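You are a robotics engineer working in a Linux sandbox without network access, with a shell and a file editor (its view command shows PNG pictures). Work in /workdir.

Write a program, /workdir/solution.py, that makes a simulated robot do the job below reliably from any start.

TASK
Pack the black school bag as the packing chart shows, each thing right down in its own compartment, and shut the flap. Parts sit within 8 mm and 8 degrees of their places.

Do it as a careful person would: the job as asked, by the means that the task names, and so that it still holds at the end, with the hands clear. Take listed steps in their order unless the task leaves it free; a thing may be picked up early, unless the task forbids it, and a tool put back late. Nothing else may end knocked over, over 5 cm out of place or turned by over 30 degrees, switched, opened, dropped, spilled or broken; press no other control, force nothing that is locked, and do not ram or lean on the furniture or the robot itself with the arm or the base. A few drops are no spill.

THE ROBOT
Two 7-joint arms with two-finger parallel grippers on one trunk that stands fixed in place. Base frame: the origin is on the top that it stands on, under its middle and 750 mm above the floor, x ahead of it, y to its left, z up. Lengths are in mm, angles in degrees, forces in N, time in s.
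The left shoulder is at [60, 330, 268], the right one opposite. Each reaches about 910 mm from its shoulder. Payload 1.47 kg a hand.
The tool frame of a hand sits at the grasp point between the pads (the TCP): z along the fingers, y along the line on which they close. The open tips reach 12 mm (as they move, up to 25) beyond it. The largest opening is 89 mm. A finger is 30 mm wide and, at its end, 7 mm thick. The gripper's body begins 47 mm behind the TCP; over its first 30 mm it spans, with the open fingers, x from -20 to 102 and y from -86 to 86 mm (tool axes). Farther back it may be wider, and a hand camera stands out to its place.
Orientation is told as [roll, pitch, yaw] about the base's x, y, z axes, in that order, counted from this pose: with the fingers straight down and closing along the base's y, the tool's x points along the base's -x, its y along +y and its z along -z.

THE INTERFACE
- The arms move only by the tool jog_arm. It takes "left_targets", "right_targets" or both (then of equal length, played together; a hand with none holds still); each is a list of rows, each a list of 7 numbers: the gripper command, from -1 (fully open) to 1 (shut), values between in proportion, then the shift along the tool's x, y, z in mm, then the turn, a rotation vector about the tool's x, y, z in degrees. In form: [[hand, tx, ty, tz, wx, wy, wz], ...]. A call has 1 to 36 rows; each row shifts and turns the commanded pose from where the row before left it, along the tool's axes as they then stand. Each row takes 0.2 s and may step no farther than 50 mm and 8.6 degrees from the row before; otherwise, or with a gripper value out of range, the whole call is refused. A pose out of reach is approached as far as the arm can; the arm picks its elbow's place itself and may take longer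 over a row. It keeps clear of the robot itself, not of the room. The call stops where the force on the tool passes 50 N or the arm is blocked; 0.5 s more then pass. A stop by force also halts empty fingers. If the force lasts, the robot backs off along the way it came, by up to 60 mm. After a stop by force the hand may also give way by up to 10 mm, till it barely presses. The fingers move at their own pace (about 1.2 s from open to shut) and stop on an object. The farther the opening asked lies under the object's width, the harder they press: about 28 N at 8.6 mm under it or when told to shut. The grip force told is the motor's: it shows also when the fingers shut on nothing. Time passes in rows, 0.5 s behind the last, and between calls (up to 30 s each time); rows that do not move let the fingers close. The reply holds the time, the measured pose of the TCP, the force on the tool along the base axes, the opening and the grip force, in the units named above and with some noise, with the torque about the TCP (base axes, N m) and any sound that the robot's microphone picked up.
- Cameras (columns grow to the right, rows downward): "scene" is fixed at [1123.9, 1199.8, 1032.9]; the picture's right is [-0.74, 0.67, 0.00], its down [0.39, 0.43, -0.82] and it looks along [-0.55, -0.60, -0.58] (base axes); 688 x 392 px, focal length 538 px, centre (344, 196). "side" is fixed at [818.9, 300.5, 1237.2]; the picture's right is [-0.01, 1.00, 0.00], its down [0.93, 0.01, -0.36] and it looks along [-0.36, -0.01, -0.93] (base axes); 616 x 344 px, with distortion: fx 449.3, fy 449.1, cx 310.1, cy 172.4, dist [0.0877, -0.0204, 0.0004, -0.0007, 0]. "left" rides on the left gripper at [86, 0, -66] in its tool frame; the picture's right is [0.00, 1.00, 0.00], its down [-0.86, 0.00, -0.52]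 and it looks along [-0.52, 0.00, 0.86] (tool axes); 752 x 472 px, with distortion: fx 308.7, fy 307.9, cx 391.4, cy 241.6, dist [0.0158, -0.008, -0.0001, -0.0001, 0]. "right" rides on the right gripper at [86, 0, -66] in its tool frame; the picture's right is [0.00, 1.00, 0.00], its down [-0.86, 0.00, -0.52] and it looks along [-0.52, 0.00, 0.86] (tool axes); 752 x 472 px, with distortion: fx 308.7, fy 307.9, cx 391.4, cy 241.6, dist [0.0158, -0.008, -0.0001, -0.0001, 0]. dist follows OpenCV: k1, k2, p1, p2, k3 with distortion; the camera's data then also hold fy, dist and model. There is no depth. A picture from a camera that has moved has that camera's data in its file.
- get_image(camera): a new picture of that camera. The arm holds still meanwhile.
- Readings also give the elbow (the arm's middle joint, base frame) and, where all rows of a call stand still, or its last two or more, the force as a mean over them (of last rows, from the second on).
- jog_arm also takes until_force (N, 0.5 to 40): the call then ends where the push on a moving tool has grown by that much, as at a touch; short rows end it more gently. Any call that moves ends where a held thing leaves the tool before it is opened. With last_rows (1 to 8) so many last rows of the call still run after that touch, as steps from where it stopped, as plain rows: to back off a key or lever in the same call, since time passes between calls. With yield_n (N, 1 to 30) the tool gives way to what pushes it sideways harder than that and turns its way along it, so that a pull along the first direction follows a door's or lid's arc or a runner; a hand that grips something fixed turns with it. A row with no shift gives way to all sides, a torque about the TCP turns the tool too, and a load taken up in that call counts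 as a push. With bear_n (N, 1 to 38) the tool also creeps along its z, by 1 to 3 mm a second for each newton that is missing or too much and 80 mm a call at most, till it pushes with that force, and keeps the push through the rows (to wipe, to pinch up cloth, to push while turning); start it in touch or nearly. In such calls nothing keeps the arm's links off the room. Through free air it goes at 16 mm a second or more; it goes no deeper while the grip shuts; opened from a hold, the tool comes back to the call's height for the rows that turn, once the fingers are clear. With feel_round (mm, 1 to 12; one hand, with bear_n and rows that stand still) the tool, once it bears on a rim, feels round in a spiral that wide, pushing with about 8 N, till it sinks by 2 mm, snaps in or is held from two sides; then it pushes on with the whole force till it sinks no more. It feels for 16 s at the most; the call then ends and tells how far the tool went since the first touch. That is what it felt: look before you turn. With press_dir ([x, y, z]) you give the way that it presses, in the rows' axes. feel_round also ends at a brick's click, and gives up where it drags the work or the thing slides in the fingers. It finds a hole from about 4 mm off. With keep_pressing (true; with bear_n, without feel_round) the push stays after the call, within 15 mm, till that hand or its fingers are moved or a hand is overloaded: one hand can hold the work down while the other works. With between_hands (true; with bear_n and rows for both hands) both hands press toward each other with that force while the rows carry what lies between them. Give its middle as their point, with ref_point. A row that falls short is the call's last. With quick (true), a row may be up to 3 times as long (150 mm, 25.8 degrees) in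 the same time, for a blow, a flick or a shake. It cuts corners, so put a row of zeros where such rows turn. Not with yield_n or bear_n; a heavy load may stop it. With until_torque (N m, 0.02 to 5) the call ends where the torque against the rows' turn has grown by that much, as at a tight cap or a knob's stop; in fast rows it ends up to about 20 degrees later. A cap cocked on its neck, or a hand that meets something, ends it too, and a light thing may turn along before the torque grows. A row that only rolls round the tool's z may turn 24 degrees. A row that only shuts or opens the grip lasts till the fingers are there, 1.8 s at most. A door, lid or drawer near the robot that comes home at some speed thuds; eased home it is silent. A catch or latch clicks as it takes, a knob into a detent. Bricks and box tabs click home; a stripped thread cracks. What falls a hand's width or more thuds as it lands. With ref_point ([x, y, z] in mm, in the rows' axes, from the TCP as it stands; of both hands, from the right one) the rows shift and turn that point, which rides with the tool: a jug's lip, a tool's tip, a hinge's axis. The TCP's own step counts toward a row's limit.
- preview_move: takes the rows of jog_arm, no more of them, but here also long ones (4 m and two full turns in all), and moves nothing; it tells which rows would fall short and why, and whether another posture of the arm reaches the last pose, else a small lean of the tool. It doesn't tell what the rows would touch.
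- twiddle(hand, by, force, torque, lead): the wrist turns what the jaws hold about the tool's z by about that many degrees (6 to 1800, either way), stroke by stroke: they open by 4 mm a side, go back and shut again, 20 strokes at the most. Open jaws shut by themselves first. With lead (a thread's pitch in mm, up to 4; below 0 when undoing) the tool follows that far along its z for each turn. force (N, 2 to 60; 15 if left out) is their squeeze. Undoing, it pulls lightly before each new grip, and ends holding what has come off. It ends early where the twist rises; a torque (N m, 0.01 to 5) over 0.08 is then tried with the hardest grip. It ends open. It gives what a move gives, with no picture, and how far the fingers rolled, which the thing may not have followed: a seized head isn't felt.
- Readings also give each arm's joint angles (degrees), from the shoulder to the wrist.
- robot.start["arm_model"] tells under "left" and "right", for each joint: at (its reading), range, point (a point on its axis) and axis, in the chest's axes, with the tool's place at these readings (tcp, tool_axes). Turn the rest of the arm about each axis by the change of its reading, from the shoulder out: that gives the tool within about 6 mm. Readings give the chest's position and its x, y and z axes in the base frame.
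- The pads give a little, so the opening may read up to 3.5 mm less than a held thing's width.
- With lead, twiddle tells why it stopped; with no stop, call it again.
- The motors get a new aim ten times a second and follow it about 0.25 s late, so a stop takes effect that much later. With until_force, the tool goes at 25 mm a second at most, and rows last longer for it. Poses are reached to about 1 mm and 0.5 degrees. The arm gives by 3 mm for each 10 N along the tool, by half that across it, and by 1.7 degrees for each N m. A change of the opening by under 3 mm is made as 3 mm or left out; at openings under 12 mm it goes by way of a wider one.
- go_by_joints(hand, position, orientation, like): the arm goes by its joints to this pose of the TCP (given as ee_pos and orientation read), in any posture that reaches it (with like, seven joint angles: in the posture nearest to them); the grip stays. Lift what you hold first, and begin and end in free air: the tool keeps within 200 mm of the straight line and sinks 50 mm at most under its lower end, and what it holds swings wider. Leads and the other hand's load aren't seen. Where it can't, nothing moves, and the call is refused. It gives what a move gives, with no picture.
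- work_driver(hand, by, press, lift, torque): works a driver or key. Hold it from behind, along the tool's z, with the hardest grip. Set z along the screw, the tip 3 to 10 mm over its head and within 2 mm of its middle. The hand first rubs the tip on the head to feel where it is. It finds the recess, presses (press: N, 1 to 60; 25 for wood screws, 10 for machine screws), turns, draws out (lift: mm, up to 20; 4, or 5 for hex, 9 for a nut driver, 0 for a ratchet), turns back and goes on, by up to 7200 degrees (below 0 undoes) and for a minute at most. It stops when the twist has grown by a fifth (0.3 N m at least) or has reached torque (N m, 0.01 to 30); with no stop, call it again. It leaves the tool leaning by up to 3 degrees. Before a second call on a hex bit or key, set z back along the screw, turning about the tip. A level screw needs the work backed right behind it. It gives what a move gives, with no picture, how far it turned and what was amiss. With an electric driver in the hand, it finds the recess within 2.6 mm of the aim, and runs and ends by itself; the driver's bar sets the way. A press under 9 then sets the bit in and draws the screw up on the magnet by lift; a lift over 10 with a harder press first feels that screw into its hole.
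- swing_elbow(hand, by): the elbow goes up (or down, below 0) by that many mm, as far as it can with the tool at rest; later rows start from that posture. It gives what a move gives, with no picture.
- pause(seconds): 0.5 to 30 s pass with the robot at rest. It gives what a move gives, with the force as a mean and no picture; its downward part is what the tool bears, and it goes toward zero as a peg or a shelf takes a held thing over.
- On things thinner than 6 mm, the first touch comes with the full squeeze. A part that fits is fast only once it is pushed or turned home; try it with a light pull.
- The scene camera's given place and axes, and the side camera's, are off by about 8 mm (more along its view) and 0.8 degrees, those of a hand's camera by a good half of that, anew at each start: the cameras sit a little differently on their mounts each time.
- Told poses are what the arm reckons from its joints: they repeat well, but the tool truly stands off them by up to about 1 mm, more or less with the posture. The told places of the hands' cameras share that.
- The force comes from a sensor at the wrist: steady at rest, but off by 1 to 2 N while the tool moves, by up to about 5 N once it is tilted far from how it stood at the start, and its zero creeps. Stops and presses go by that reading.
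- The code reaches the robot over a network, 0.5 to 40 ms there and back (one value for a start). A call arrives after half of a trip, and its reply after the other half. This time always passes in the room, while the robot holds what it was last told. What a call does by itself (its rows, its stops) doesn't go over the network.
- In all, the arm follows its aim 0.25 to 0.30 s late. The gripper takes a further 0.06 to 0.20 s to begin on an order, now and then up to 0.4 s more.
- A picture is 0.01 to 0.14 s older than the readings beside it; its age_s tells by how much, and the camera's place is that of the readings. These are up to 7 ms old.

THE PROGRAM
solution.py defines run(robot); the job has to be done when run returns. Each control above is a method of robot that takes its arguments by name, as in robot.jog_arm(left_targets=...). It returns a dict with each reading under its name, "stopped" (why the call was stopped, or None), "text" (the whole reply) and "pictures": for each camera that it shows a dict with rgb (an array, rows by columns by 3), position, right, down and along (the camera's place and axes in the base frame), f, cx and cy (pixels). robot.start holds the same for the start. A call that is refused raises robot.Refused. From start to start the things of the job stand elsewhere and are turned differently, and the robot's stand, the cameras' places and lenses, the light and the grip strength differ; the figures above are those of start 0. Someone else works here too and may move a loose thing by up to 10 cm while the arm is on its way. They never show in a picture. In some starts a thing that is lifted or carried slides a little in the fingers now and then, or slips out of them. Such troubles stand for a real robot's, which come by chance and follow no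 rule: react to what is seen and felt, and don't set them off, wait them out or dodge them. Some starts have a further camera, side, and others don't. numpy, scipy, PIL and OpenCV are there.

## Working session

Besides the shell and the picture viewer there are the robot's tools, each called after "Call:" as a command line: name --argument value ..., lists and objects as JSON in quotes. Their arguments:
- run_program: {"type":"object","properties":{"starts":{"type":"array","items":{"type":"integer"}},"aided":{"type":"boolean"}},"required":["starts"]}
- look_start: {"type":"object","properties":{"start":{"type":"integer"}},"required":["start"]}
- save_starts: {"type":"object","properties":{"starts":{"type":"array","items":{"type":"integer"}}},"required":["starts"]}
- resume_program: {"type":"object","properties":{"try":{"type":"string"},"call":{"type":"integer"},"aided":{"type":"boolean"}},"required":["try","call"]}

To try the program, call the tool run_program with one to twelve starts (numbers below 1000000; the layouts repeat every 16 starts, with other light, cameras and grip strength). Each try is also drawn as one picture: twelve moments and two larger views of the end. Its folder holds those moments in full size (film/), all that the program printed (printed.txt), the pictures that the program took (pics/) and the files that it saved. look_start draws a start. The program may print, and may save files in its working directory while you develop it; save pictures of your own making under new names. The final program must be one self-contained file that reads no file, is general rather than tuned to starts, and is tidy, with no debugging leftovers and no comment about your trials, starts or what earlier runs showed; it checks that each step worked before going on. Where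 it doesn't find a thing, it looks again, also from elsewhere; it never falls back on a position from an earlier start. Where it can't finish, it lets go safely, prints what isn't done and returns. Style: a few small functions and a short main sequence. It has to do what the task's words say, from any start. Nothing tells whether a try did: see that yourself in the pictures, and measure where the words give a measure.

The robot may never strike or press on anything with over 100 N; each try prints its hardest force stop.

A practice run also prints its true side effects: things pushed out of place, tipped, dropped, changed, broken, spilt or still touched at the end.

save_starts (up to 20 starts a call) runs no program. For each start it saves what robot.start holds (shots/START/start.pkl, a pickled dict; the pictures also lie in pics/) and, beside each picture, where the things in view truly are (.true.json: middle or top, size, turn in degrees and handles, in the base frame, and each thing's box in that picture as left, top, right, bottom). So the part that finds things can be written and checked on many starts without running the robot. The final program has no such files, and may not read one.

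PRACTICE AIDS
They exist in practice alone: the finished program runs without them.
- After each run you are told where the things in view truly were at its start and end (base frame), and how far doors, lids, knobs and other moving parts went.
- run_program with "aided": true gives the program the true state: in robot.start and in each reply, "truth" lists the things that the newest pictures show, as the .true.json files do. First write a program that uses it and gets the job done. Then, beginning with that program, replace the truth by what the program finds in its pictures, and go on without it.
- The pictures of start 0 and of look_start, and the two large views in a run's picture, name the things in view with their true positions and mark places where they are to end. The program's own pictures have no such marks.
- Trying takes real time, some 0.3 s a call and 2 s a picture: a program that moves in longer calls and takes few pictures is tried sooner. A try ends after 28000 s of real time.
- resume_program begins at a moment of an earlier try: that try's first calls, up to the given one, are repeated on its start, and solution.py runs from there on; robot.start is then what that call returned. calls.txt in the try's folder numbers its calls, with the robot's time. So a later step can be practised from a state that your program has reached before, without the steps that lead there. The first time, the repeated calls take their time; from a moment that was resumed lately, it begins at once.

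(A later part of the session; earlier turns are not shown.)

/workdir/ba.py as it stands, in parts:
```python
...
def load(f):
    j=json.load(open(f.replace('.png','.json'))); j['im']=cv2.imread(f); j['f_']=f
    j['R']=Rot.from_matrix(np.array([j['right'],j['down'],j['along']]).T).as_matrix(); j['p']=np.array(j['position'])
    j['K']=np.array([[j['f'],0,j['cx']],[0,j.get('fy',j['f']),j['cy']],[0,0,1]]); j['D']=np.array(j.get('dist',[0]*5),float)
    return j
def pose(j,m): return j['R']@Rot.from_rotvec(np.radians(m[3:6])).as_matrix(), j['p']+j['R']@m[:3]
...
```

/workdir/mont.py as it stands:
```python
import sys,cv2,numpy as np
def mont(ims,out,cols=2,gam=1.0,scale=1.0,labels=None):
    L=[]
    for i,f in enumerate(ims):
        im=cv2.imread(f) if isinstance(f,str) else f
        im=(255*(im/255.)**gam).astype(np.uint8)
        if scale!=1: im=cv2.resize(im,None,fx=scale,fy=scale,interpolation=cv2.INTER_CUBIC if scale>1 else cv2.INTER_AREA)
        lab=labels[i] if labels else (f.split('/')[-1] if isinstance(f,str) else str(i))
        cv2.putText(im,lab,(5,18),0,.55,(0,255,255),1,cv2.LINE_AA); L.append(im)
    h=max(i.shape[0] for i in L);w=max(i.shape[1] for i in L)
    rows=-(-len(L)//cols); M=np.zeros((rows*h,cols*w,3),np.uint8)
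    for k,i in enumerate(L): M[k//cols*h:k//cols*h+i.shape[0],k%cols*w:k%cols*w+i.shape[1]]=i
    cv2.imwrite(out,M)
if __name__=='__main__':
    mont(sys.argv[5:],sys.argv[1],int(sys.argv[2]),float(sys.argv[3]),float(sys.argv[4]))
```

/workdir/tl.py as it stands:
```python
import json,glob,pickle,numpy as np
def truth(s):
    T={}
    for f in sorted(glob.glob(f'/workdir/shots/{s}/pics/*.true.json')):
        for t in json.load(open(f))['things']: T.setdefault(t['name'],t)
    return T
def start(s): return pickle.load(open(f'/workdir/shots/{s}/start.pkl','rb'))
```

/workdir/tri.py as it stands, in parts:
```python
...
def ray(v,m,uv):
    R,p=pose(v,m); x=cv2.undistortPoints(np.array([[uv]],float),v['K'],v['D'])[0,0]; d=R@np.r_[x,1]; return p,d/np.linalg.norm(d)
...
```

View /workdir/v/a.png

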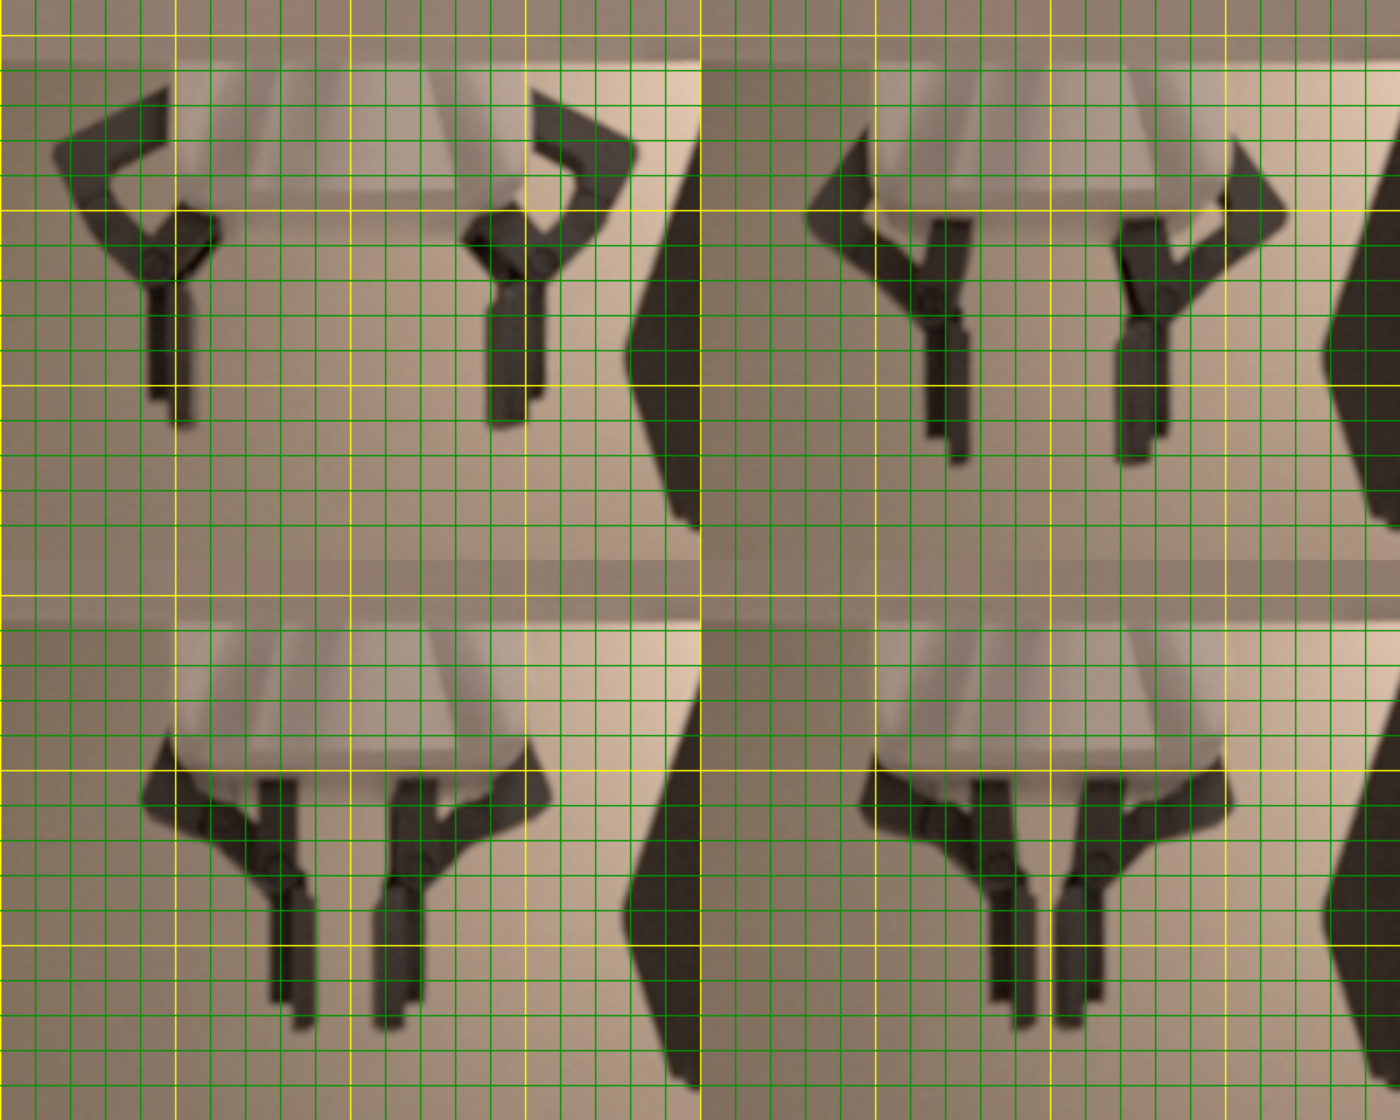

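View /workdir/v/b.png

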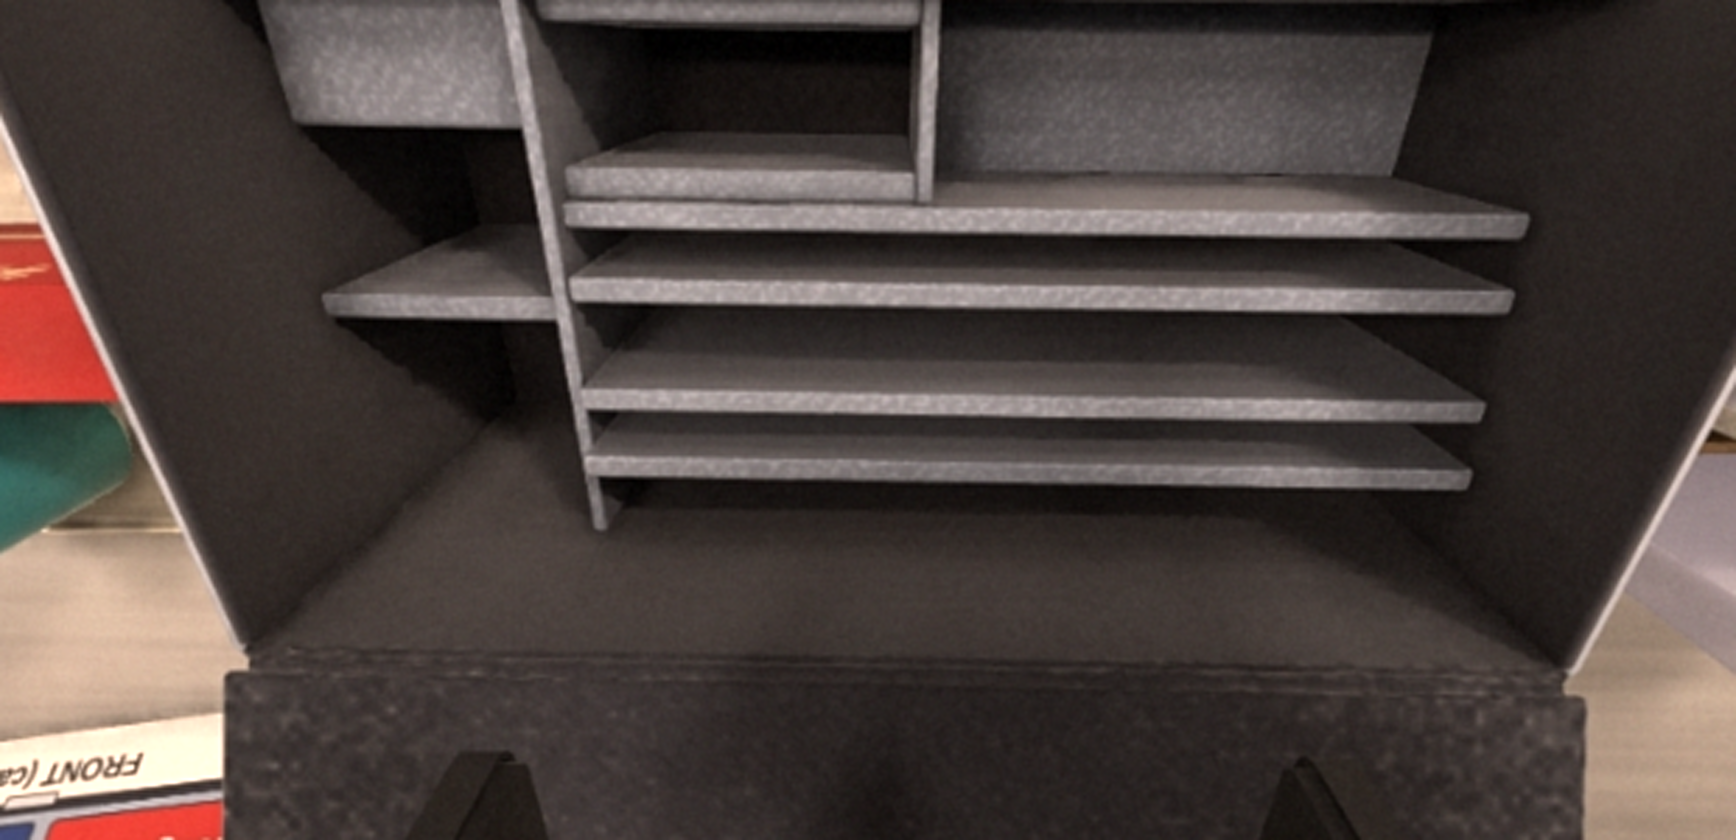

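```bash
cd /workdir; cat > /tmp/t2.py <<'E'
import sys; sys.path.insert(0,'/workdir')
from tri import *
from tl import *
# pole, wall, table edge, chart from fixed cameras of several starts
def V(s,c): return load(f'shots/{s}/pics/000_{c}.png')
z=np.zeros(6)
def onz(v,uv,h=0):
    p,d=ray(v,z,uv); return np.round(p+d*(h-p[2])/d[2])
k=lambda x,y:(x*688/900,y*392/540)
v=V(14,'scene'); print('14 table', [onz(v,k(*a)) for a in [(230,530),(895,100),(290,190),(640,40),(215,225)]],'polebase',onz(v,k(335,268)))
v=V(12,'scene'); print('12 table', [onz(v,k(*a)) for a in [(243,193),(480,68),(480,535)]])
v=V(13,'scene'); print('13 table', [onz(v,k(*a)) for a in [(198,238),(405,92),(470,535)]])
v=V(6,'scene'); print('6 polebase',onz(v,k(353,212)))
def plane(v,a,b):
    p,d=ray(v,z,a);_,e=ray(v,z,b);n=np.cross(d,e);n/=np.linalg.norm(n);return n,n@p
P=[plane(V(6,'scene'),k(345,160),k(318,2)),plane(V(0,'scene'),k(466,170),k(497,2)),plane(V(14,'scene'),k(322,200),k(260,2)),plane(V(8,'scene'),k(455,110),k(468,2))]
for h in (100,300,500):
    A=np.array([n[:2] for n,_ in P]);b=np.array([c-n[2]*h for n,c in P]);print(h,np.linalg.lstsq(A,b)[0].round())
for s in range(16):
    for f in glob.glob(f'shots/{s}/pics/*.true.json'):
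        for t in json.load(open(f))['things']:
            if 'chart' in t['name']: print(s,t)
for s,pts in ((0,[(594,200),(794,268),(736,420)]),):
    pass
E
python3 /tmp/t2.py
cat > dev/arm.py <<'E'
import numpy as np
import cv2
from scipy.spatial.transform import Rotation

X, Y, Z = np.eye(3)
DOWN = np.diag([-1.0, 1.0, -1.0])       # tool axes at orientation zero
FULL_GAP = 89.0


def unit(v):
    return v / (np.linalg.norm(v, axis=-1, keepdims=True) + 1e-12)


def turn(degrees):
    """Rotation matrix of a rotation vector given in degrees."""
    return cv2.Rodrigues(np.radians(np.asarray(degrees, float)))[0]


def turn_of(R):
    return Rotation.from_matrix(R).as_rotvec(degrees=True)


def wrap(angle):
    return (angle + 180.0) % 360.0 - 180.0


class Pose:
    """A rigid placement; `a @ b` chains poses or maps points."""

    def __init__(self, p=(0, 0, 0), R=np.eye(3)):
        self.p, self.R = np.array(p, float), np.array(R, float)

    def __matmul__(self, other):
        if isinstance(other, Pose):
            return Pose(self @ other.p, self.R @ other.R)
        return np.asarray(other, float) @ self.R.T + self.p

    def inv(self):
        return Pose(-self.R.T @ self.p, self.R.T)

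    def shifted(self, by):
        return Pose(self.p + by, self.R)

    def raised(self, by):
        return self.shifted(Z * by)

    def at_height(self, z):
        return self.raised(z - self.p[2])

    def nudged(self, step):
        """Shifted and turned along its own axes by a six-vector."""
        return self @ Pose(step[:3], turn(step[3:]))

    def step_to(self, other):
        rel = self.inv() @ other
        return np.r_[rel.p, turn_of(rel.R)]

    @property
    def yaw(self):
        return np.degrees(np.arctan2(-self.R[0, 1], self.R[1, 1]))


def hand_pose(p, yaw, lean=0.0):
    """Fingers down at this yaw; lean tips the camera toward looking straight down."""
    return Pose(p, turn(Z * yaw) @ turn(Y * lean) @ DOWN)


def tip_reach(gap):
    """How far the finger tips reach beyond the TCP at this opening."""
    return np.sqrt(55.0 ** 2 - (gap / 2 - 9) ** 2) - 30.0


class Arm:
    def __init__(self, robot, side):
        self.robot, self.side = robot, side
        model = robot.start["arm_model"][side]
        chest = Pose(robot.start["chest position"], np.array(robot.start["chest axes"]).T)
        self.q0, self.range = np.array(model["at"]), np.array(model["range"])
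        self.points = chest @ model["point"]
        self.axes = unit(np.array(model["axis"]) @ chest.R.T)
        self.shoulder = self.points[0]
        self.read(robot.start)
        self.tool0 = self.aim = self.pose
        self.command = -1.0

    def read(self, reply):
        def get(name):
            return reply[f"{self.side}_{name}"]
        self.reply = reply
        self.pose = Pose(get("ee_pos"), Rotation.from_euler("xyz", get("orientation"), degrees=True).as_matrix() @ DOWN)
        self.q, self.force = np.array(get("joint angles")), np.array(get("contact_force"))
        self.gap, self.squeeze = get("finger_gap"), get("finger_force")

    def chain(self, q):
        """Tool pose, joint points and joint axes at these joint angles."""
        link, points, axes = Pose(), [], []
        for point, axis, angle in zip(self.points, self.axes, q - self.q0):
            points.append(link @ point)
            axes.append(link.R @ axis)
            R = turn(axis * angle)
            link = link @ Pose(point - R @ point, R)
        return link @ self.tool0, np.array(points), np.array(axes)

    def bearing(self, p):
        return np.degrees(np.arctan2(*(p - self.shoulder)[1::-1]))

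    def split(self, pose):
        """An orientation as a lean off the vertical and a wrist roll that is 0 in mid range."""
        axis = np.cross(-Z, pose.R[:, 2])
        lean = unit(axis) * np.degrees(np.arctan2(np.linalg.norm(axis), -pose.R[2, 2]))
        upright = Pose(pose.p, turn(-lean) @ pose.R)
        return lean, wrap(upright.yaw - self.bearing(pose.p) - 180)

    def posture(self, pose):
        """Elbow-up joint angles that reach the pose with some margin, or None."""
        sense = np.sign(self.axes[0, 2])
        q = np.array([sense * self.bearing(pose.p - 247 * pose.R[:, 2]), -10, 0, 110, 0, 80, -sense * self.split(pose)[1]])
        low, high = self.range[:, 0] + 6, self.range[:, 1] - 6
        low[[2, 3]], high[[2, 3]] = (-1, 28), (1, 165)
        for _ in range(30):
            tool, points, axes = self.chain(q)
            miss = np.r_[pose.p - tool.p, 4 * turn_of(pose.R @ tool.R.T)]
            if np.linalg.norm(miss) < 0.5:
                return q
            J = np.r_[np.radians(np.cross(axes, tool.p - points).T), 4 * axes.T] * [1, 1, 0, 1, 1, 1, 1]
            step = J.T @ np.linalg.solve(J @ J.T + 0.02 * np.eye(6), miss)
            q = np.clip(q + step * min(1, 25 / abs(step).max()), low, high)
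        return None

    def leg(self, a, b, step, spin):
        """Poses from a to b, straight, with the wrist rolling the way its range allows."""
        (lean_a, roll_a), (lean_b, roll_b) = self.split(a), self.split(b)
        if np.linalg.norm(turn_of(b.R @ a.R.T)) < 30:
            roll_b = roll_a + wrap(roll_b - roll_a)
        yaw_a = roll_a + self.bearing(a.p) + 180
        yaw_b = roll_b + self.bearing(b.p) + 180
        angle = np.hypot(np.linalg.norm(lean_b - lean_a), yaw_b - yaw_a)
        n = max(1, int(np.ceil(max(np.linalg.norm(b.p - a.p) / step, angle / spin))))
        return [Pose(a.p + (b.p - a.p) * t, turn(lean_a + (lean_b - lean_a) * t) @ turn(Z * (yaw_a + (yaw_b - yaw_a) * t)) @ DOWN)
                for t in np.arange(1, n + 1) / n]

    def path(self, goals, step, spin):
        poses = [self.aim]
        for goal in goals:
            poses += self.leg(poses[-1], goal, step, spin)
        return poses[1:]

    def rows(self, poses):
        return [[self.command] + a.step_to(b).tolist() for a, b in zip([self.aim] + poses, poses)]

    def settle(self, reply, goal):
        self.read(reply)
        miss = self.pose.step_to(goal)
        reached = not reply["stopped"] and np.linalg.norm(miss[:3]) < 6 and np.linalg.norm(miss[3:]) < 3
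        self.aim = goal if reached else self.pose
        return reached

    def move(self, *goals, step=35.0, spin=7.0, **options):
        """Go straight through the goals; True if the last one was reached."""
        poses = self.path(goals, step, spin)
        for i in range(0, len(poses), 36):
            part = poses[i:i + 36]
            reply = self.robot.jog_arm(**{f"{self.side}_targets": self.rows(part)}, **options)
            if not self.settle(reply, part[-1]):
                return False
        return True

    def open_to(self, gap):
        self.command = float(np.clip(1 - 2 * gap / FULL_GAP, -1, 1))
        self.read(self.robot.jog_arm(**{f"{self.side}_targets": [[self.command, 0, 0, 0, 0, 0, 0]]}))

    def swing_to(self, pose):
        """Go by the joints, in free air, to this pose in the elbow-up posture."""
        angles = Rotation.from_matrix(pose.R @ DOWN).as_euler("xyz", degrees=True)
        reply = self.robot.go_by_joints(hand=self.side, position=pose.p.tolist(), orientation=angles.tolist(),
                                        like=self.posture(pose).tolist())
        return self.settle(reply, pose)
E
cat > dev/dbg.py <<'E'

import pickle, time, re
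np.set_printoptions(precision=1, suppress=True, linewidth=200)
class Spy:
    def __init__(s, r): s.r, s.start, s.Refused, s.truth, s.n = r, r.start, r.Refused, {t['name']: t for t in r.start.get('truth', [])}, 0
    def __getattr__(s, name):
        def f(**kw):
            rep = getattr(s.r, name)(**kw); s.n += 1
            for t in rep.get('truth', []): s.truth[t['name']] = t
            if name != 'get_image' and 'time' in rep:
                sides = [h for h in ('left', 'right') if h + '_targets' in kw or kw.get('hand') == h]
                extra = {k: v for k, v in rep.items() if not k.startswith(('left', 'right', 'chest')) and k not in ('text', 'time', 'truth', 'pictures') and v}
                print(f'  [{s.n}] {rep["time"]} {name}', *[f'{h[0].upper()} {rep[h + "_ee_pos"]} {rep[h + "_orientation"]} F{rep[h + "_contact_force"]} gap {rep[h + "_finger_gap"]}/{rep[h + "_finger_force"]} q{[round(a) for a in rep[h + "_joint angles"]]}' for h in sides], extra or '')
            return rep
        return f
def tpose(t): return Pose(t['centre'], turn(Z * (t['yaw'] - 90)))
E
cat > dev/e3.py <<'E'
def run(robot):
    robot = Spy(robot); L, R = Arm(robot, 'left'), Arm(robot, 'right')
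    bag = Pose([339.3, 227.5, 0], turn(Z * -.6))
    L.move(L.aim.at_height(400)); L.swing_to(hand_pose([450, 480, 380], 180)); 
    L.move(hand_pose([420, 480, 300], 270, -40))
    R.move(R.aim.at_height(400)); R.swing_to(hand_pose([350, -50, 400], -90))
    R.open_to(0)
    def look():
        robot.get_image(camera='left'); robot.get_image(camera='scene'); print(robot.truth['school bag flap'], robot.truth['school bag']['centre'])
    def behind(a, back=0):
        fold = np.array([-59 + 150 * np.cos(np.radians(a)), -120, 177 + 150 * np.sin(np.radians(a))])
        return bag @ hand_pose(fold + [-16 - back, 0, 25 - 25], -90)
    R.move(behind(150, 25).at_height(400), behind(150, 25)); look()
    prev = 150
    for a in (135, 120, 105, 95, 85, 70):
        R.move(*[behind(t) for t in np.arange(prev, a - .1, -5)], step=8)
        print('pushed', a); look()
        R.move(behind(a, 25), step=8); robot.pause(seconds=1); look(); prev = a
        if robot.truth['school bag flap']['now'] < 40: break
    R.move(R.aim.at_height(400))
E
cat dev/arm.py dev/dbg.py dev/e3.py > solution.py
python3 - <<'E'
import sys; sys.path.insert(0,'/workdir')
exec(open('/workdir/dev/arm.py').read())
from tl import *
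class Rb: pass
import time
for s in (0,3,9):
    r=Rb(); r.start=start(s)
    for side in ('left','right'):
        a=Arm(r,side); t=time.time()
        print(s,side,[None if q is None else q.round() for q in [a.posture(hand_pose(p,y)) for p,y in (([360,230,380],90),([400,230,380],175),([400,270,300],-90),([470,-150,200],90))]],time.time()-t)
E
```

```text
14 table [array([ 383., -422.,    0.]), array([ 547., 1547.,    0.]), array([-236.,   49.,   -0.]), array([-116., 1244.,    0.]), array([-247., -144.,    0.])] polebase [39.  0.  0.]
12 table [array([ 551., -386.,    0.]), array([-219., -379.,    0.]), array([580., 613.,   0.])]
13 table [array([ 563., -391.,    0.]), array([-216., -412.,    0.]), array([652., 602.,   0.])]
6 polebase [-17.  14.   0.]
100 [ 5. 18.]
300 [-45.  19.]
500 [-95.  21.]
0 left [array([ 18., -30.,   0., 120.,  -0.,  90., -71.]), array([ 16., -23.,   0., 114.,  -0.,  89.,  11.]), array([ 10., -26.,   0., 130.,   0.,  76., 100.]), array([ 50.,  33.,   0.,  75.,  -0.,  71., -40.])] 0.005769491195678711
0 right [None, None, None, array([ 24.,  -2.,   0., 125.,  -0.,  58., 114.])] 0.033354759216308594
3 left [array([ 18., -30.,   0., 120.,  -0.,  90., -72.]), array([ 16., -23.,   0., 115.,   0.,  89.,  11.]), array([ 10., -26.,   0., 130.,   0.,  76., 100.]), array([ 50.,  33.,   0.,  75.,   0.,  71., -41.])] 0.007094860076904297
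3 right [None, None, None, array([ 24.,  -2.,   0., 124.,   0.,  58., 114.])] 0.04128551483154297
9 left [array([ 18., -30.,   0., 120.,   0.,  90., -72.]), array([ 16., -23.,   0., 115.,   0.,  88.,  11.]), array([ 10., -26.,   0., 130.,  -0.,  76., 100.]), array([ 50.,  33.,   0.,  75.,   0.,  71., -41.])] 0.005582332611083984
9 right [None, None, None, array([ 24.,  -2.,   0., 124.,   0.,  58., 114.])] 0.02962493896484375
```

Call:
run_program --starts '[0]' --aided true

```text
start 0: the program ran to its end; ended at 47 s after 52 calls; force stops 3, the hardest at 58 N; side effects: none; picture: runs/006_start0/film.png
truly, at the start (base frame, mm): school bag middle [340.0, 228.0, 87.0], turned 89.0 degrees; frosted document case middle [277.0, -102.0, 89.0], turned 91.0 degrees; white magazine middle [325.0, -101.0, 86.0], turned 91.0 degrees; beige reading book middle [373.0, -100.0, 83.0], turned 91.0 degrees; green exercise book middle [421.0, -99.0, 80.0], turned 91.0 degrees; red dictionary middle [336.0, 499.0, 54.0], turned 91.0 degrees; small pencil tin middle [469.0, -98.0, 88.0], turned 91.0 degrees; small teal flask middle [270.0, 571.0, 82.0], turned 91.0 degrees; flowered pencil case middle [416.0, 509.0, 20.0], turned -179.0 degrees; school bag flap middle [202.0, 229.0, 240.0], turned to 150.0 degrees (shut 0.0, open 150.0); school things tray middle [351.0, 514.0, 6.0], turned 91.0 degrees; book rack middle [373.0, -100.0, 28.0], turned 91.0 degrees
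truly, at the end (base frame, mm): school bag middle [341.0, 229.0, 87.0], turned 89.0 degrees; frosted document case middle [277.0, -102.0, 89.0], turned 91.0 degrees; white magazine middle [325.0, -101.0, 86.0], turned 91.0 degrees; beige reading book middle [373.0, -100.0, 83.0], turned 91.0 degrees; green exercise book middle [421.0, -99.0, 80.0], turned 91.0 degrees; red dictionary middle [336.0, 499.0, 54.0], turned 91.0 degrees; small pencil tin middle [469.0, -98.0, 88.0], turned 91.0 degrees; small teal flask middle [270.0, 571.0, 82.0], turned 91.0 degrees; flowered pencil case middle [416.0, 509.0, 20.0], turned -179.0 degrees; school bag flap middle [382.0, 228.0, 162.0], turned to -0.0 degrees (shut 0.0, open 150.0); school things tray middle [351.0, 514.0, 6.0], turned 91.0 degrees; book rack middle [373.0, -100.0, 28.0], turned 91.0 degrees
truly, parts that move: school bag flap turns from 0 (shut) to 150 (open) degrees: 150 at the start, -0 to 150 on the way, -0 at the end
ol bag flap', 'centre': [247.0, 229.0, 272.0], 'handles': [[282.0, 229.0, 345.0]], 'moves': 'turns', 'axis': [-0.01, -1.0, 0.0], 'pivot': [282.0, 229.0, 177.0], 'now': 118.8, 'shut_open': [0.0, 150.0]} [341.0, 228.0, 87.0]
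  [38] 37.3 jog_arm R [279.2, 109.4, 353.1] [1.6, 1.0, -90.6] F[0.1, -6.1, 41.9] gap 0.0/13.0 q[46, 1, 18, 95, -1, 82, -25] {'stops so far': '2, the hardest at 56 N'}
pushed 85
{'name': 'school bag flap', 'centre': [276.0, 229.0, 278.0], 'handles': [[331.0, 229.0, 338.0]], 'moves': 'turns', 'axis': [-0.01, -1.0, 0.0], 'pivot': [282.0, 229.0, 177.0], 'now': 101.8, 'shut_open': [0.0, 150.0]} [341.0, 229.0, 87.0]
  [41] 38.3 jog_arm R [276.5, 108.4, 354.1] [1.6, 0.9, -91.1] F[-0.4, -2.1, 2.6] gap 0.0/0.1 q[46, 1, 18, 95, -1, 82, -24] {'stopped': 'stopped in row 3 (right hand): the force on the tool passed its limit at 58 N (the readings are from after the stop); the commanded pose is now the measured one', 'stops so far': '3, the hardest at 58 N', 'stopped in row 3 (right hand)': 'the force on the tool passed its limit at 58 N (the readings are from after the stop); the commanded pose is now the measured one'}
  [42] 39.8 pause {'stops so far': '3, the hardest at 58 N'}
{'name': 'school bag flap', 'centre': [273.0, 229.0, 278.0], 'handles': [[326.0, 229.0, 339.0]], 'moves': 'turns', 'axis': [-0.01, -1.0, 0.0], 'pivot': [282.0, 229.0, 177.0], 'now': 103.4, 'shut_open': [0.0, 150.0]} [341.0, 229.0, 87.0]
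  [45] 42.5 jog_arm R [313.6, 108.7, 317.1] [0.0, 0.3, -90.5] F[1.4, 0.3, 2.1] gap 0.0/0.1 q[44, 5, 17, 96, -1, 78, -28] {'stops so far': '3, the hardest at 58 N'}
pushed 70
{'name': 'school bag flap', 'centre': [296.0, 229.0, 245.0], 'handles': [[377.0, 228.0, 249.0]], 'moves': 'turns', 'axis': [-0.01, -1.0, 0.0], 'pivot': [229.0, 230.0, 169.0], 'now': 40.0, 'shut_open': [0.0, 150.0]} [313.0, 229.0, 101.0]
  [48] 43.9 jog_arm R [287.3, 109.0, 317.1] [0.0, 0.3, -90.4] F[1.4, 0.5, 1.1] gap 0.0/0.1 q[45, 3, 18, 99, -1, 78, -26] {'stops so far': '3, the hardest at 58 N'}
  [49] 45.4 pause {'stops so far': '3, the hardest at 58 N'}
{'name': 'school bag flap', 'centre': [273.0, 229.0, 244.0], 'handles': [[354.0, 228.0, 254.0]], 'moves': 'turns', 'axis': [-0.01, -1.0, 0.0], 'pivot': [213.0, 230.0, 163.0], 'now': 38.6, 'shut_open': [0.0, 150.0]} [302.0, 229.0, 103.0]
  [52] 46.6 jog_arm R [288.0, 108.9, 397.9] [-0.1, 0.3, -90.4] F[-0.4, 0.2, -0.3] gap 0.0/0.3 q[45, 5, 18, 83, -2, 92, -26] {'heard': 'click', 'stops so far': '3, the hardest at 58 N'}
```

```bash
cd /workdir; cut -c1-330 runs/006_start0/printed.txt | sed "s/'name': 'school bag flap', 'centre.*'pivot/pivot/; s/'shut_open.*}//" | head -40; P=runs/006_start0/pics;  python3 mont.py v/a.png 3 0.7 .8 $(ls $P/*_scene.png | tail -n +2 | head -12) 
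```

```text
  [1] 1.0 jog_arm L [372.7, 274.3, 400.8] [-0.1, -0.1, 0.1] F[0.0, 0.1, 0.4] gap 88.8/0.1 q[73, -42, -37, 114, -24, 101, -141] 
  [2] 4.1 go_by_joints L [449.7, 480.3, 380.5] [0.1, 0.0, -179.8] F[-0.2, -0.1, 0.0] gap 88.8/0.1 q[-20, -11, -1, 104, 0, 87, -21] 
  [3] 7.6 jog_arm L [420.1, 480.1, 300.0] [0.0, -40.1, -89.9] F[0.0, -0.2, 0.3] gap 88.8/0.1 q[-30, 1, -11, 108, 30, 99, 46] 
  [4] 8.6 jog_arm R [549.3, -330.1, 400.0] [0.0, -0.1, 0.0] F[-0.2, 0.3, -0.2] gap 88.8/0.1 q[111, -30, -85, 82, -30, 99, -158] 
  [5] 11.5 go_by_joints R [349.5, -50.0, 399.4] [0.2, -0.1, -89.9] F[-0.5, -0.1, 0.0] gap 88.8/0.1 q[44, -13, 0, 102, 0, 90, -46] 
  [6] 13.4 jog_arm R [350.0, -50.3, 399.6] [0.1, -0.2, -90.0] F[-0.4, 0.0, -0.1] gap 0.0/20.1 q[44, -13, 0, 102, 0, 91, -46] 
  [7] 16.4 jog_arm R [108.0, 109.9, 319.8] [-0.1, 0.1, -90.5] F[-0.3, 0.0, -0.1] gap 0.0/20.3 q[56, -8, 26, 110, 4, 78, -9] 
{pivot': [281.0, 228.0, 177.0], 'now': 150.0,  [340.0, 228.0, 87.0]
  [10] 17.2 jog_arm R [108.2, 109.8, 319.9] [-0.1, 0.1, -90.5] F[-0.5, 0.1, 0.0] gap 0.0/19.8 q[56, -8, 26, 110, 4, 78, -9] 
pushed 135
{pivot': [281.0, 228.0, 177.0], 'now': 150.0,  [340.0, 228.0, 87.0]
  [13] 18.0 jog_arm R [108.2, 109.8, 319.9] [-0.1, 0.1, -90.5] F[-0.3, -0.1, 0.2] gap 0.0/20.3 q[56, -8, 26, 110, 4, 78, -9] 
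  [14] 19.5 pause 
{pivot': [281.0, 228.0, 177.0], 'now': 150.0,  [340.0, 228.0, 87.0]
  [17] 20.3 jog_arm R [108.2, 109.8, 319.9] [-0.1, 0.1, -90.5] F[-0.1, 0.1, 0.1] gap 0.0/20.8 q[56, -8, 26, 110, 4, 78, -9] 
pushed 120
{pivot': [281.0, 228.0, 177.0], 'now': 150.0,  [340.0, 228.0, 87.0]
  [20] 22.5 jog_arm R [161.8, 109.5, 309.4] [0.2, 0.0, -90.5] F[-4.8, -1.2, 4.2] gap 0.0/19.9 q[53, -6, 23, 110, 2, 76, -14] 
  [21] 24.0 pause 
{pivot': [281.0, 228.0, 177.0], 'now': 149.4,  [340.0, 228.0, 87.0]
  [24] 26.6 jog_arm R [218.7, 109.6, 341.8] [0.6, 0.3, -90.2] F[-13.0, -9.2, 30.2] gap 0.0/19.6 q[50, -3, 20, 101, 0, 81, -20] 
pushed 105
{pivot': [281.0, 229.0, 177.0], 'now': 125.2,  [341.0, 228.0, 87.0]
  [27] 28.1 jog_arm R [201.6, 109.8, 335.4] [0.6, 0.7, -90.4] F[-3.1, -3.5, 4.1] gap 0.0/0.0 q[50, -4, 21, 104, 1, 79, -18] {'stopped': 'stopped in row 4 (right hand): the force on the tool passed its limit at 54 N (the readings are from after the stop); the commanded pose is now the measured one', 'stops so far': '1, the hardes
  [28] 29.6 pause {'stops so far': '1, the hardest at 54 N'}
{pivot': [282.0, 229.0, 177.0], 'now': 132.4,  [341.0, 228.0, 87.0]
  [31] 32.3 jog_arm R [248.9, 109.8, 350.1] [0.7, 0.6, -90.5] F[-8.1, -11.0, 38.1] gap 1.1/14.5 q[48, -1, 19, 98, 0, 82, -23] {'stops so far': '1, the hardest at 54 N'}
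pushed 95
{pivot': [282.0, 229.0, 177.0], 'now': 114.2,  [341.0, 228.0, 87.0]
  [34] 33.6 jog_arm R [235.5, 109.5, 348.4] [0.5, 0.7, -90.6] F[-1.8, -2.5, 4.5] gap 0.0/0.1 q[48, -2, 20, 99, 0, 82, -22] {'stopped': 'stopped in row 4 (right hand): the force on the tool passed its limit at 56 N (the readings are from after the stop); the commanded pose is now the measured one', 'stops so far': '2, the hardest
  [35] 35.1 pause {'stops so far': '2, the hardest at 56 N'}
{pivot': [282.0, 229.0, 177.0], 'now': 118.8,  [341.0, 228.0, 87.0]
  [38] 37.3 jog_arm R [279.2, 109.4, 353.1] [1.6, 1.0, -90.6] F[0.1, -6.1, 41.9] gap 0.0/13.0 q[46, 1, 18, 95, -1, 82, -25] {'stops so far': '2, the hardest at 56 N'}
pushed 85
{pivot': [282.0, 229.0, 177.0], 'now': 101.8,  [341.0, 229.0, 87.0]
  [41] 38.3 jog_arm R [276.5, 108.4, 354.1] [1.6, 0.9, -91.1] F[-0.4, -2.1, 2.6] gap 0.0/0.1 q[46, 1, 18, 95, -1, 82, -24] {'stopped': 'stopped in row 3 (right hand): the force on the tool passed its limit at 58 N (the readings are from after the stop); the commanded pose is now the measured one', 'stops so far': '3, the hardest
  [42] 39.8 pause {'stops so far': '3, the hardest at 58 N'}
{pivot': [282.0, 229.0, 177.0], 'now': 103.4,  [341.0, 229.0, 87.0]
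  [45] 42.5 jog_arm R [313.6, 108.7, 317.1] [0.0, 0.3, -90.5] F[1.4, 0.3, 2.1] gap 0.0/0.1 q[44, 5, 17, 96, -1, 78, -28] {'stops so far': '3, the hardest at 58 N'}
pushed 70
```

View /workdir/v/a.png

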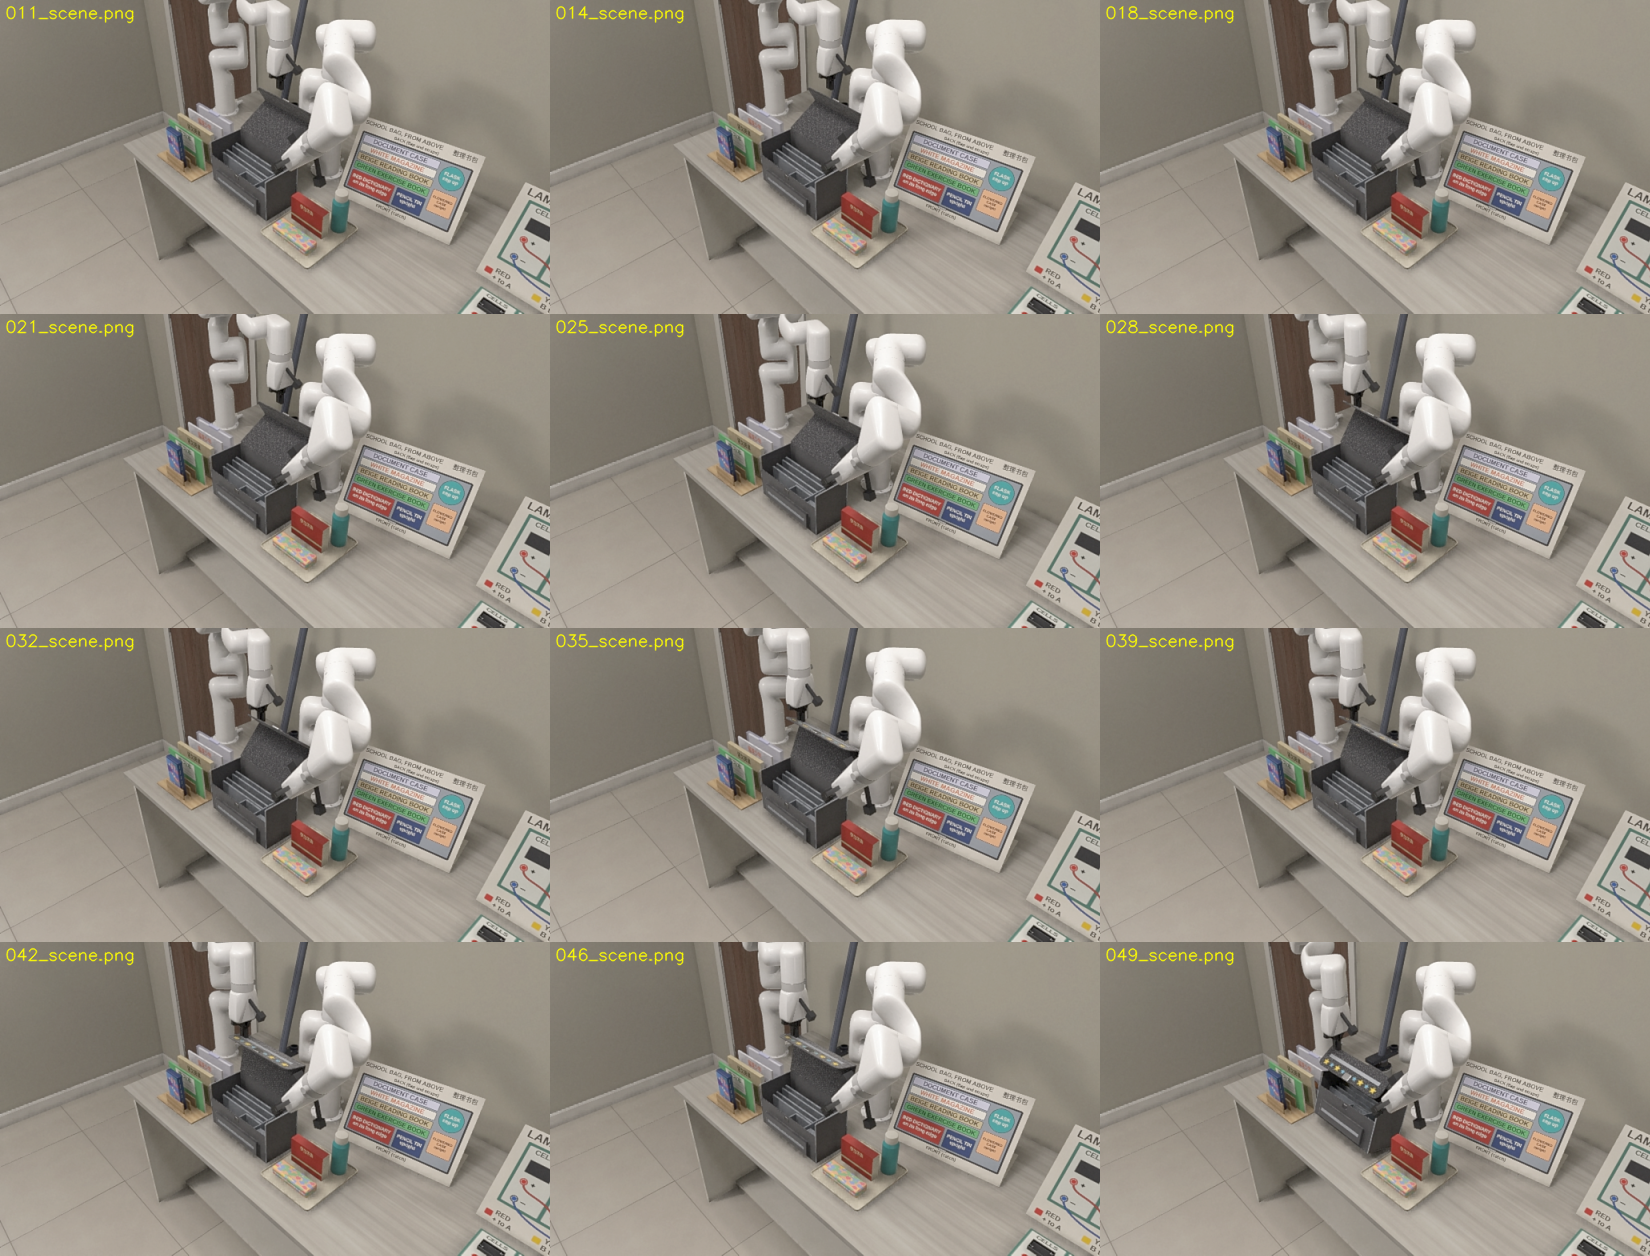

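```bash
cd /workdir; python3 - <<'E'
import re
s=open('dev/dbg.py').read()
s=s.replace("k not in ('text', 'time', 'truth', 'pictures') and v}","k not in ('text', 'time', 'truth', 'pictures', 'stops so far') and not k.startswith('stopped in') and v}\n                lines = [l for l in rep['text'].split('\\n') if not l.startswith(('left_', 'right_', 'chest', 'time', 'left j', 'right j', 'stop'))]\n                if lines: extra = str(extra) + str(lines)")
open('dev/dbg.py','w').write(s)
E
cat > dev/e3.py <<'E'
def run(robot):
    robot = Spy(robot); L, R = Arm(robot, 'left'), Arm(robot, 'right')
    bag = Pose([339.3, 227.5, 0], turn(Z * -.6))
    L.move(L.aim.at_height(400)); L.swing_to(hand_pose([450, 480, 380], 180)); 
    L.move(hand_pose([520, 400, 330], 235, -35))
    R.move(R.aim.at_height(400))
    def look():
        robot.get_image(camera='left'); robot.get_image(camera='scene'); t = robot.truth['school bag flap']; print(t['now'], t['pivot'], t['handles'])
    def cage(a, out=0):
        return bag @ hand_pose([-59 + 90 * np.cos(np.radians(a)), -152 - out, 177 + 90 * np.sin(np.radians(a))], 90, -58)
    print([R.posture(cage(a, o)) for a, o in ((150, 50), (150, 0), (90, 0), (20, 0), (20, 50))])
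    R.swing_to(cage(150, 60).at_height(380))
    R.move(cage(150, 50)); look()
    R.move(cage(150), step=8); look()
    prev = 150
    for a in (130, 110, 90, 70, 50, 35, 25):
        R.move(*[cage(t) for t in np.arange(prev, a - .1, -5)], step=8, until_force=10)
        print('pushed', a); look(); prev = a
    R.move(cage(25, 50), step=4); look()
    robot.pause(seconds=1); look()
    R.move(R.aim.at_height(400))
E
cat dev/arm.py dev/dbg.py dev/e3.py > solution.py
```

```text
(no output)
```

Call:
run_program --starts '[0]' --aided true

```text
start 0: the program ran to its end; ended at 37 s after 39 calls; force stops 0; side effects: none; picture: runs/007_start0/film.png
truly, at the start (base frame, mm): school bag middle [340.0, 228.0, 87.0], turned 89.0 degrees; frosted document case middle [277.0, -102.0, 89.0], turned 91.0 degrees; white magazine middle [325.0, -101.0, 86.0], turned 91.0 degrees; beige reading book middle [373.0, -100.0, 83.0], turned 91.0 degrees; green exercise book middle [421.0, -99.0, 80.0], turned 91.0 degrees; red dictionary middle [336.0, 499.0, 54.0], turned 91.0 degrees; small pencil tin middle [469.0, -98.0, 88.0], turned 91.0 degrees; small teal flask middle [270.0, 571.0, 82.0], turned 91.0 degrees; flowered pencil case middle [416.0, 509.0, 20.0], turned -179.0 degrees; school bag flap middle [202.0, 229.0, 240.0], turned to 150.0 degrees (shut 0.0, open 150.0); school things tray middle [351.0, 514.0, 6.0], turned 91.0 degrees; book rack middle [373.0, -100.0, 28.0], turned 91.0 degrees
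truly, at the end (base frame, mm): school bag middle [341.0, 227.0, 87.0], turned 90.0 degrees; frosted document case middle [277.0, -102.0, 89.0], turned 91.0 degrees; white magazine middle [325.0, -101.0, 86.0], turned 91.0 degrees; beige reading book middle [373.0, -100.0, 83.0], turned 91.0 degrees; green exercise book middle [421.0, -99.0, 80.0], turned 91.0 degrees; red dictionary middle [336.0, 499.0, 54.0], turned 91.0 degrees; small pencil tin middle [469.0, -98.0, 88.0], turned 91.0 degrees; small teal flask middle [270.0, 571.0, 82.0], turned 91.0 degrees; flowered pencil case middle [416.0, 509.0, 20.0], turned -179.0 degrees; school bag flap middle [382.0, 227.0, 162.0], turned to -0.0 degrees (shut 0.0, open 150.0); school things tray middle [351.0, 514.0, 6.0], turned 91.0 degrees; book rack middle [373.0, -100.0, 28.0], turned 91.0 degrees
truly, parts that move: school bag flap turns from 0 (shut) to 150 (open) degrees: 150 at the start, -0 to 150 on the way, -0 at the end
11, -30, -85, 82, -30, 99, -158] 
[None, array([ 70.9, -24.7,   0. , 155.6, 114.9,  17.3,  54. ]), array([ 55.5, -23.2,   0. , 149.5,  88.7,  28.2,  71.9]), array([ 42.6,  -4.8,   0. , 140.2,  93.9,  38.2,  55.7]), array([ 35.4, -10.8,   0. , 146.4,  88.9,  43.3,  55.5])]
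  [5] 13.7 go_by_joints R [199.7, 16.8, 380.1] [0.3, -58.0, 89.1] F[-0.2, 0.2, -0.1] gap 88.8/0.0 q[58, -56, 1, 158, 51, 35, 118] 
  [6] 15.3 jog_arm R [200.7, 26.8, 222.5] [0.1, -58.2, 89.4] F[-0.1, 0.3, 0.0] gap 88.8/0.0 q[85, -39, -16, 164, 104, 9, 58] 
150.0 [281.0, 228.0, 177.0] [[194.0, 229.0, 321.0]]
  [9] 17.3 jog_arm R [201.2, 77.6, 221.7] [0.2, -58.0, 89.3] F[0.1, 0.1, -0.1] gap 88.8/0.0 q[82, -25, -11, 154, 117, 14, 50] 
150.0 [281.0, 228.0, 177.0] [[194.0, 229.0, 321.0]]
  [12] 19.3 jog_arm R [220.9, 76.5, 246.3] [0.1, -58.0, 89.4] F[-0.7, 0.2, -0.6] gap 88.8/0.0 q[84, -28, -14, 154, 102, 12, 62] 
pushed 130
137.8 [281.0, 228.0, 177.0] [[226.0, 229.0, 336.0]]
  [15] 21.4 jog_arm R [248.0, 76.0, 261.4] [0.2, -58.0, 89.3] F[-0.6, -0.3, -0.6] gap 88.8/0.3 q[84, -28, -19, 153, 89, 14, 71] 
pushed 110
124.8 [281.0, 228.0, 177.0] [[263.0, 229.0, 344.0]]
  [18] 23.5 jog_arm R [279.2, 76.7, 267.3] [0.2, -58.0, 89.3] F[-0.5, 0.2, -0.1] gap 88.8/0.2 q[81, -25, -22, 150, 83, 19, 73] 
pushed 90
110.7 [281.0, 228.0, 177.0] [[305.0, 228.0, 343.0]]
  [21] 25.5 jog_arm R [309.9, 76.3, 261.4] [0.2, -58.0, 89.3] F[-0.5, 0.3, 0.1] gap 88.8/0.1 q[79, -21, -26, 146, 82, 23, 70] 
pushed 70
96.1 [281.0, 228.0, 177.0] [[346.0, 228.0, 332.0]]
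  [24] 27.6 jog_arm R [337.2, 74.9, 246.0] [0.4, -58.0, 89.0] F[-0.2, -1.1, -1.3] gap 88.8/0.1 q[78, -15, -30, 143, 85, 28, 65] 
pushed 50
41.6 [281.0, 228.0, 177.0] [[444.0, 226.0, 214.0]]
  [27] 29.3 jog_arm R [352.0, 75.9, 228.3] [0.4, -58.0, 89.1] F[-2.0, -0.7, -1.3] gap 88.3/0.1 q[78, -10, -32, 141, 88, 32, 60] 
pushed 35
32.5 [281.0, 228.0, 177.0] [[449.0, 227.0, 188.0]]
  [30] 30.8 jog_arm R [360.2, 75.8, 214.6] [0.5, -58.0, 89.0] F[-2.1, 0.2, -1.8] gap 88.3/0.1 q[77, -7, -33, 140, 91, 34, 57] 
pushed 25
26.6 [282.0, 227.0, 177.0] [[450.0, 227.0, 170.0]]
  [33] 34.0 jog_arm R [359.6, 25.0, 215.5] [0.2, -58.0, 89.2] F[-0.3, 0.6, 0.1] gap 88.8/0.1 q[76, -16, -38, 147, 82, 34, 58] {'heard': 'click'}['heard: click']
-0.0 [282.0, 227.0, 177.0] [[429.0, 227.0, 96.0]]
  [36] 35.5 pause 
-0.0 [282.0, 227.0, 177.0] [[429.0, 227.0, 96.0]]
  [39] 37.3 jog_arm R [359.9, 24.8, 401.1] [0.2, -57.9, 89.3] F[-0.1, 0.0, -0.3] gap 88.8/0.1 q[63, -30, -23, 135, 48, 42, 101]
```

```bash
cd /workdir; D=$(ls -d runs/* | tail -1); cut -c1-330 $D/printed.txt | head -12; P=$D/pics;  python3 mont.py v/a.png 3 0.6 .8 $(ls $P/*_left.png | tail -n +2 | head -12) 
```

```text
  [1] 1.0 jog_arm L [372.5, 274.0, 400.1] [-0.1, -0.1, 0.0] F[0.1, 0.0, 0.3] gap 88.8/0.1 q[73, -42, -37, 114, -24, 101, -141] 
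  [2] 4.0 go_by_joints L [450.0, 479.9, 379.9] [0.1, 0.1, -180.0] F[0.0, 0.0, 0.3] gap 88.8/0.1 q[-20, -11, -1, 104, 0, 87, -21] 
  [3] 6.6 jog_arm L [520.1, 399.7, 329.9] [-0.2, -34.8, -125.0] F[0.1, 0.2, 0.5] gap 88.8/0.1 q[-19, 22, -2, 74, 21, 113, 38] 
  [4] 7.5 jog_arm R [549.5, -330.3, 400.1] [0.0, -0.1, 0.0] F[-0.1, -0.2, -0.1] gap 88.8/0.0 q[111, -30, -85, 82, -30, 99, -158] 
[None, array([ 70.9, -24.7,   0. , 155.6, 114.9,  17.3,  54. ]), array([ 55.5, -23.2,   0. , 149.5,  88.7,  28.2,  71.9]), array([ 42.6,  -4.8,   0. , 140.2,  93.9,  38.2,  55.7]), array([ 35.4, -10.8,   0. , 146.4,  88.9,  43.3,  55.5])]
  [5] 13.7 go_by_joints R [199.7, 16.8, 380.1] [0.3, -58.0, 89.1] F[-0.2, 0.2, -0.1] gap 88.8/0.0 q[58, -56, 1, 158, 51, 35, 118] 
  [6] 15.3 jog_arm R [200.7, 26.8, 222.5] [0.1, -58.2, 89.4] F[-0.1, 0.3, 0.0] gap 88.8/0.0 q[85, -39, -16, 164, 104, 9, 58] 
150.0 [281.0, 228.0, 177.0] [[194.0, 229.0, 321.0]]
  [9] 17.3 jog_arm R [201.2, 77.6, 221.7] [0.2, -58.0, 89.3] F[0.1, 0.1, -0.1] gap 88.8/0.0 q[82, -25, -11, 154, 117, 14, 50] 
150.0 [281.0, 228.0, 177.0] [[194.0, 229.0, 321.0]]
  [12] 19.3 jog_arm R [220.9, 76.5, 246.3] [0.1, -58.0, 89.4] F[-0.7, 0.2, -0.6] gap 88.8/0.0 q[84, -28, -14, 154, 102, 12, 62] 
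pushed 130
```

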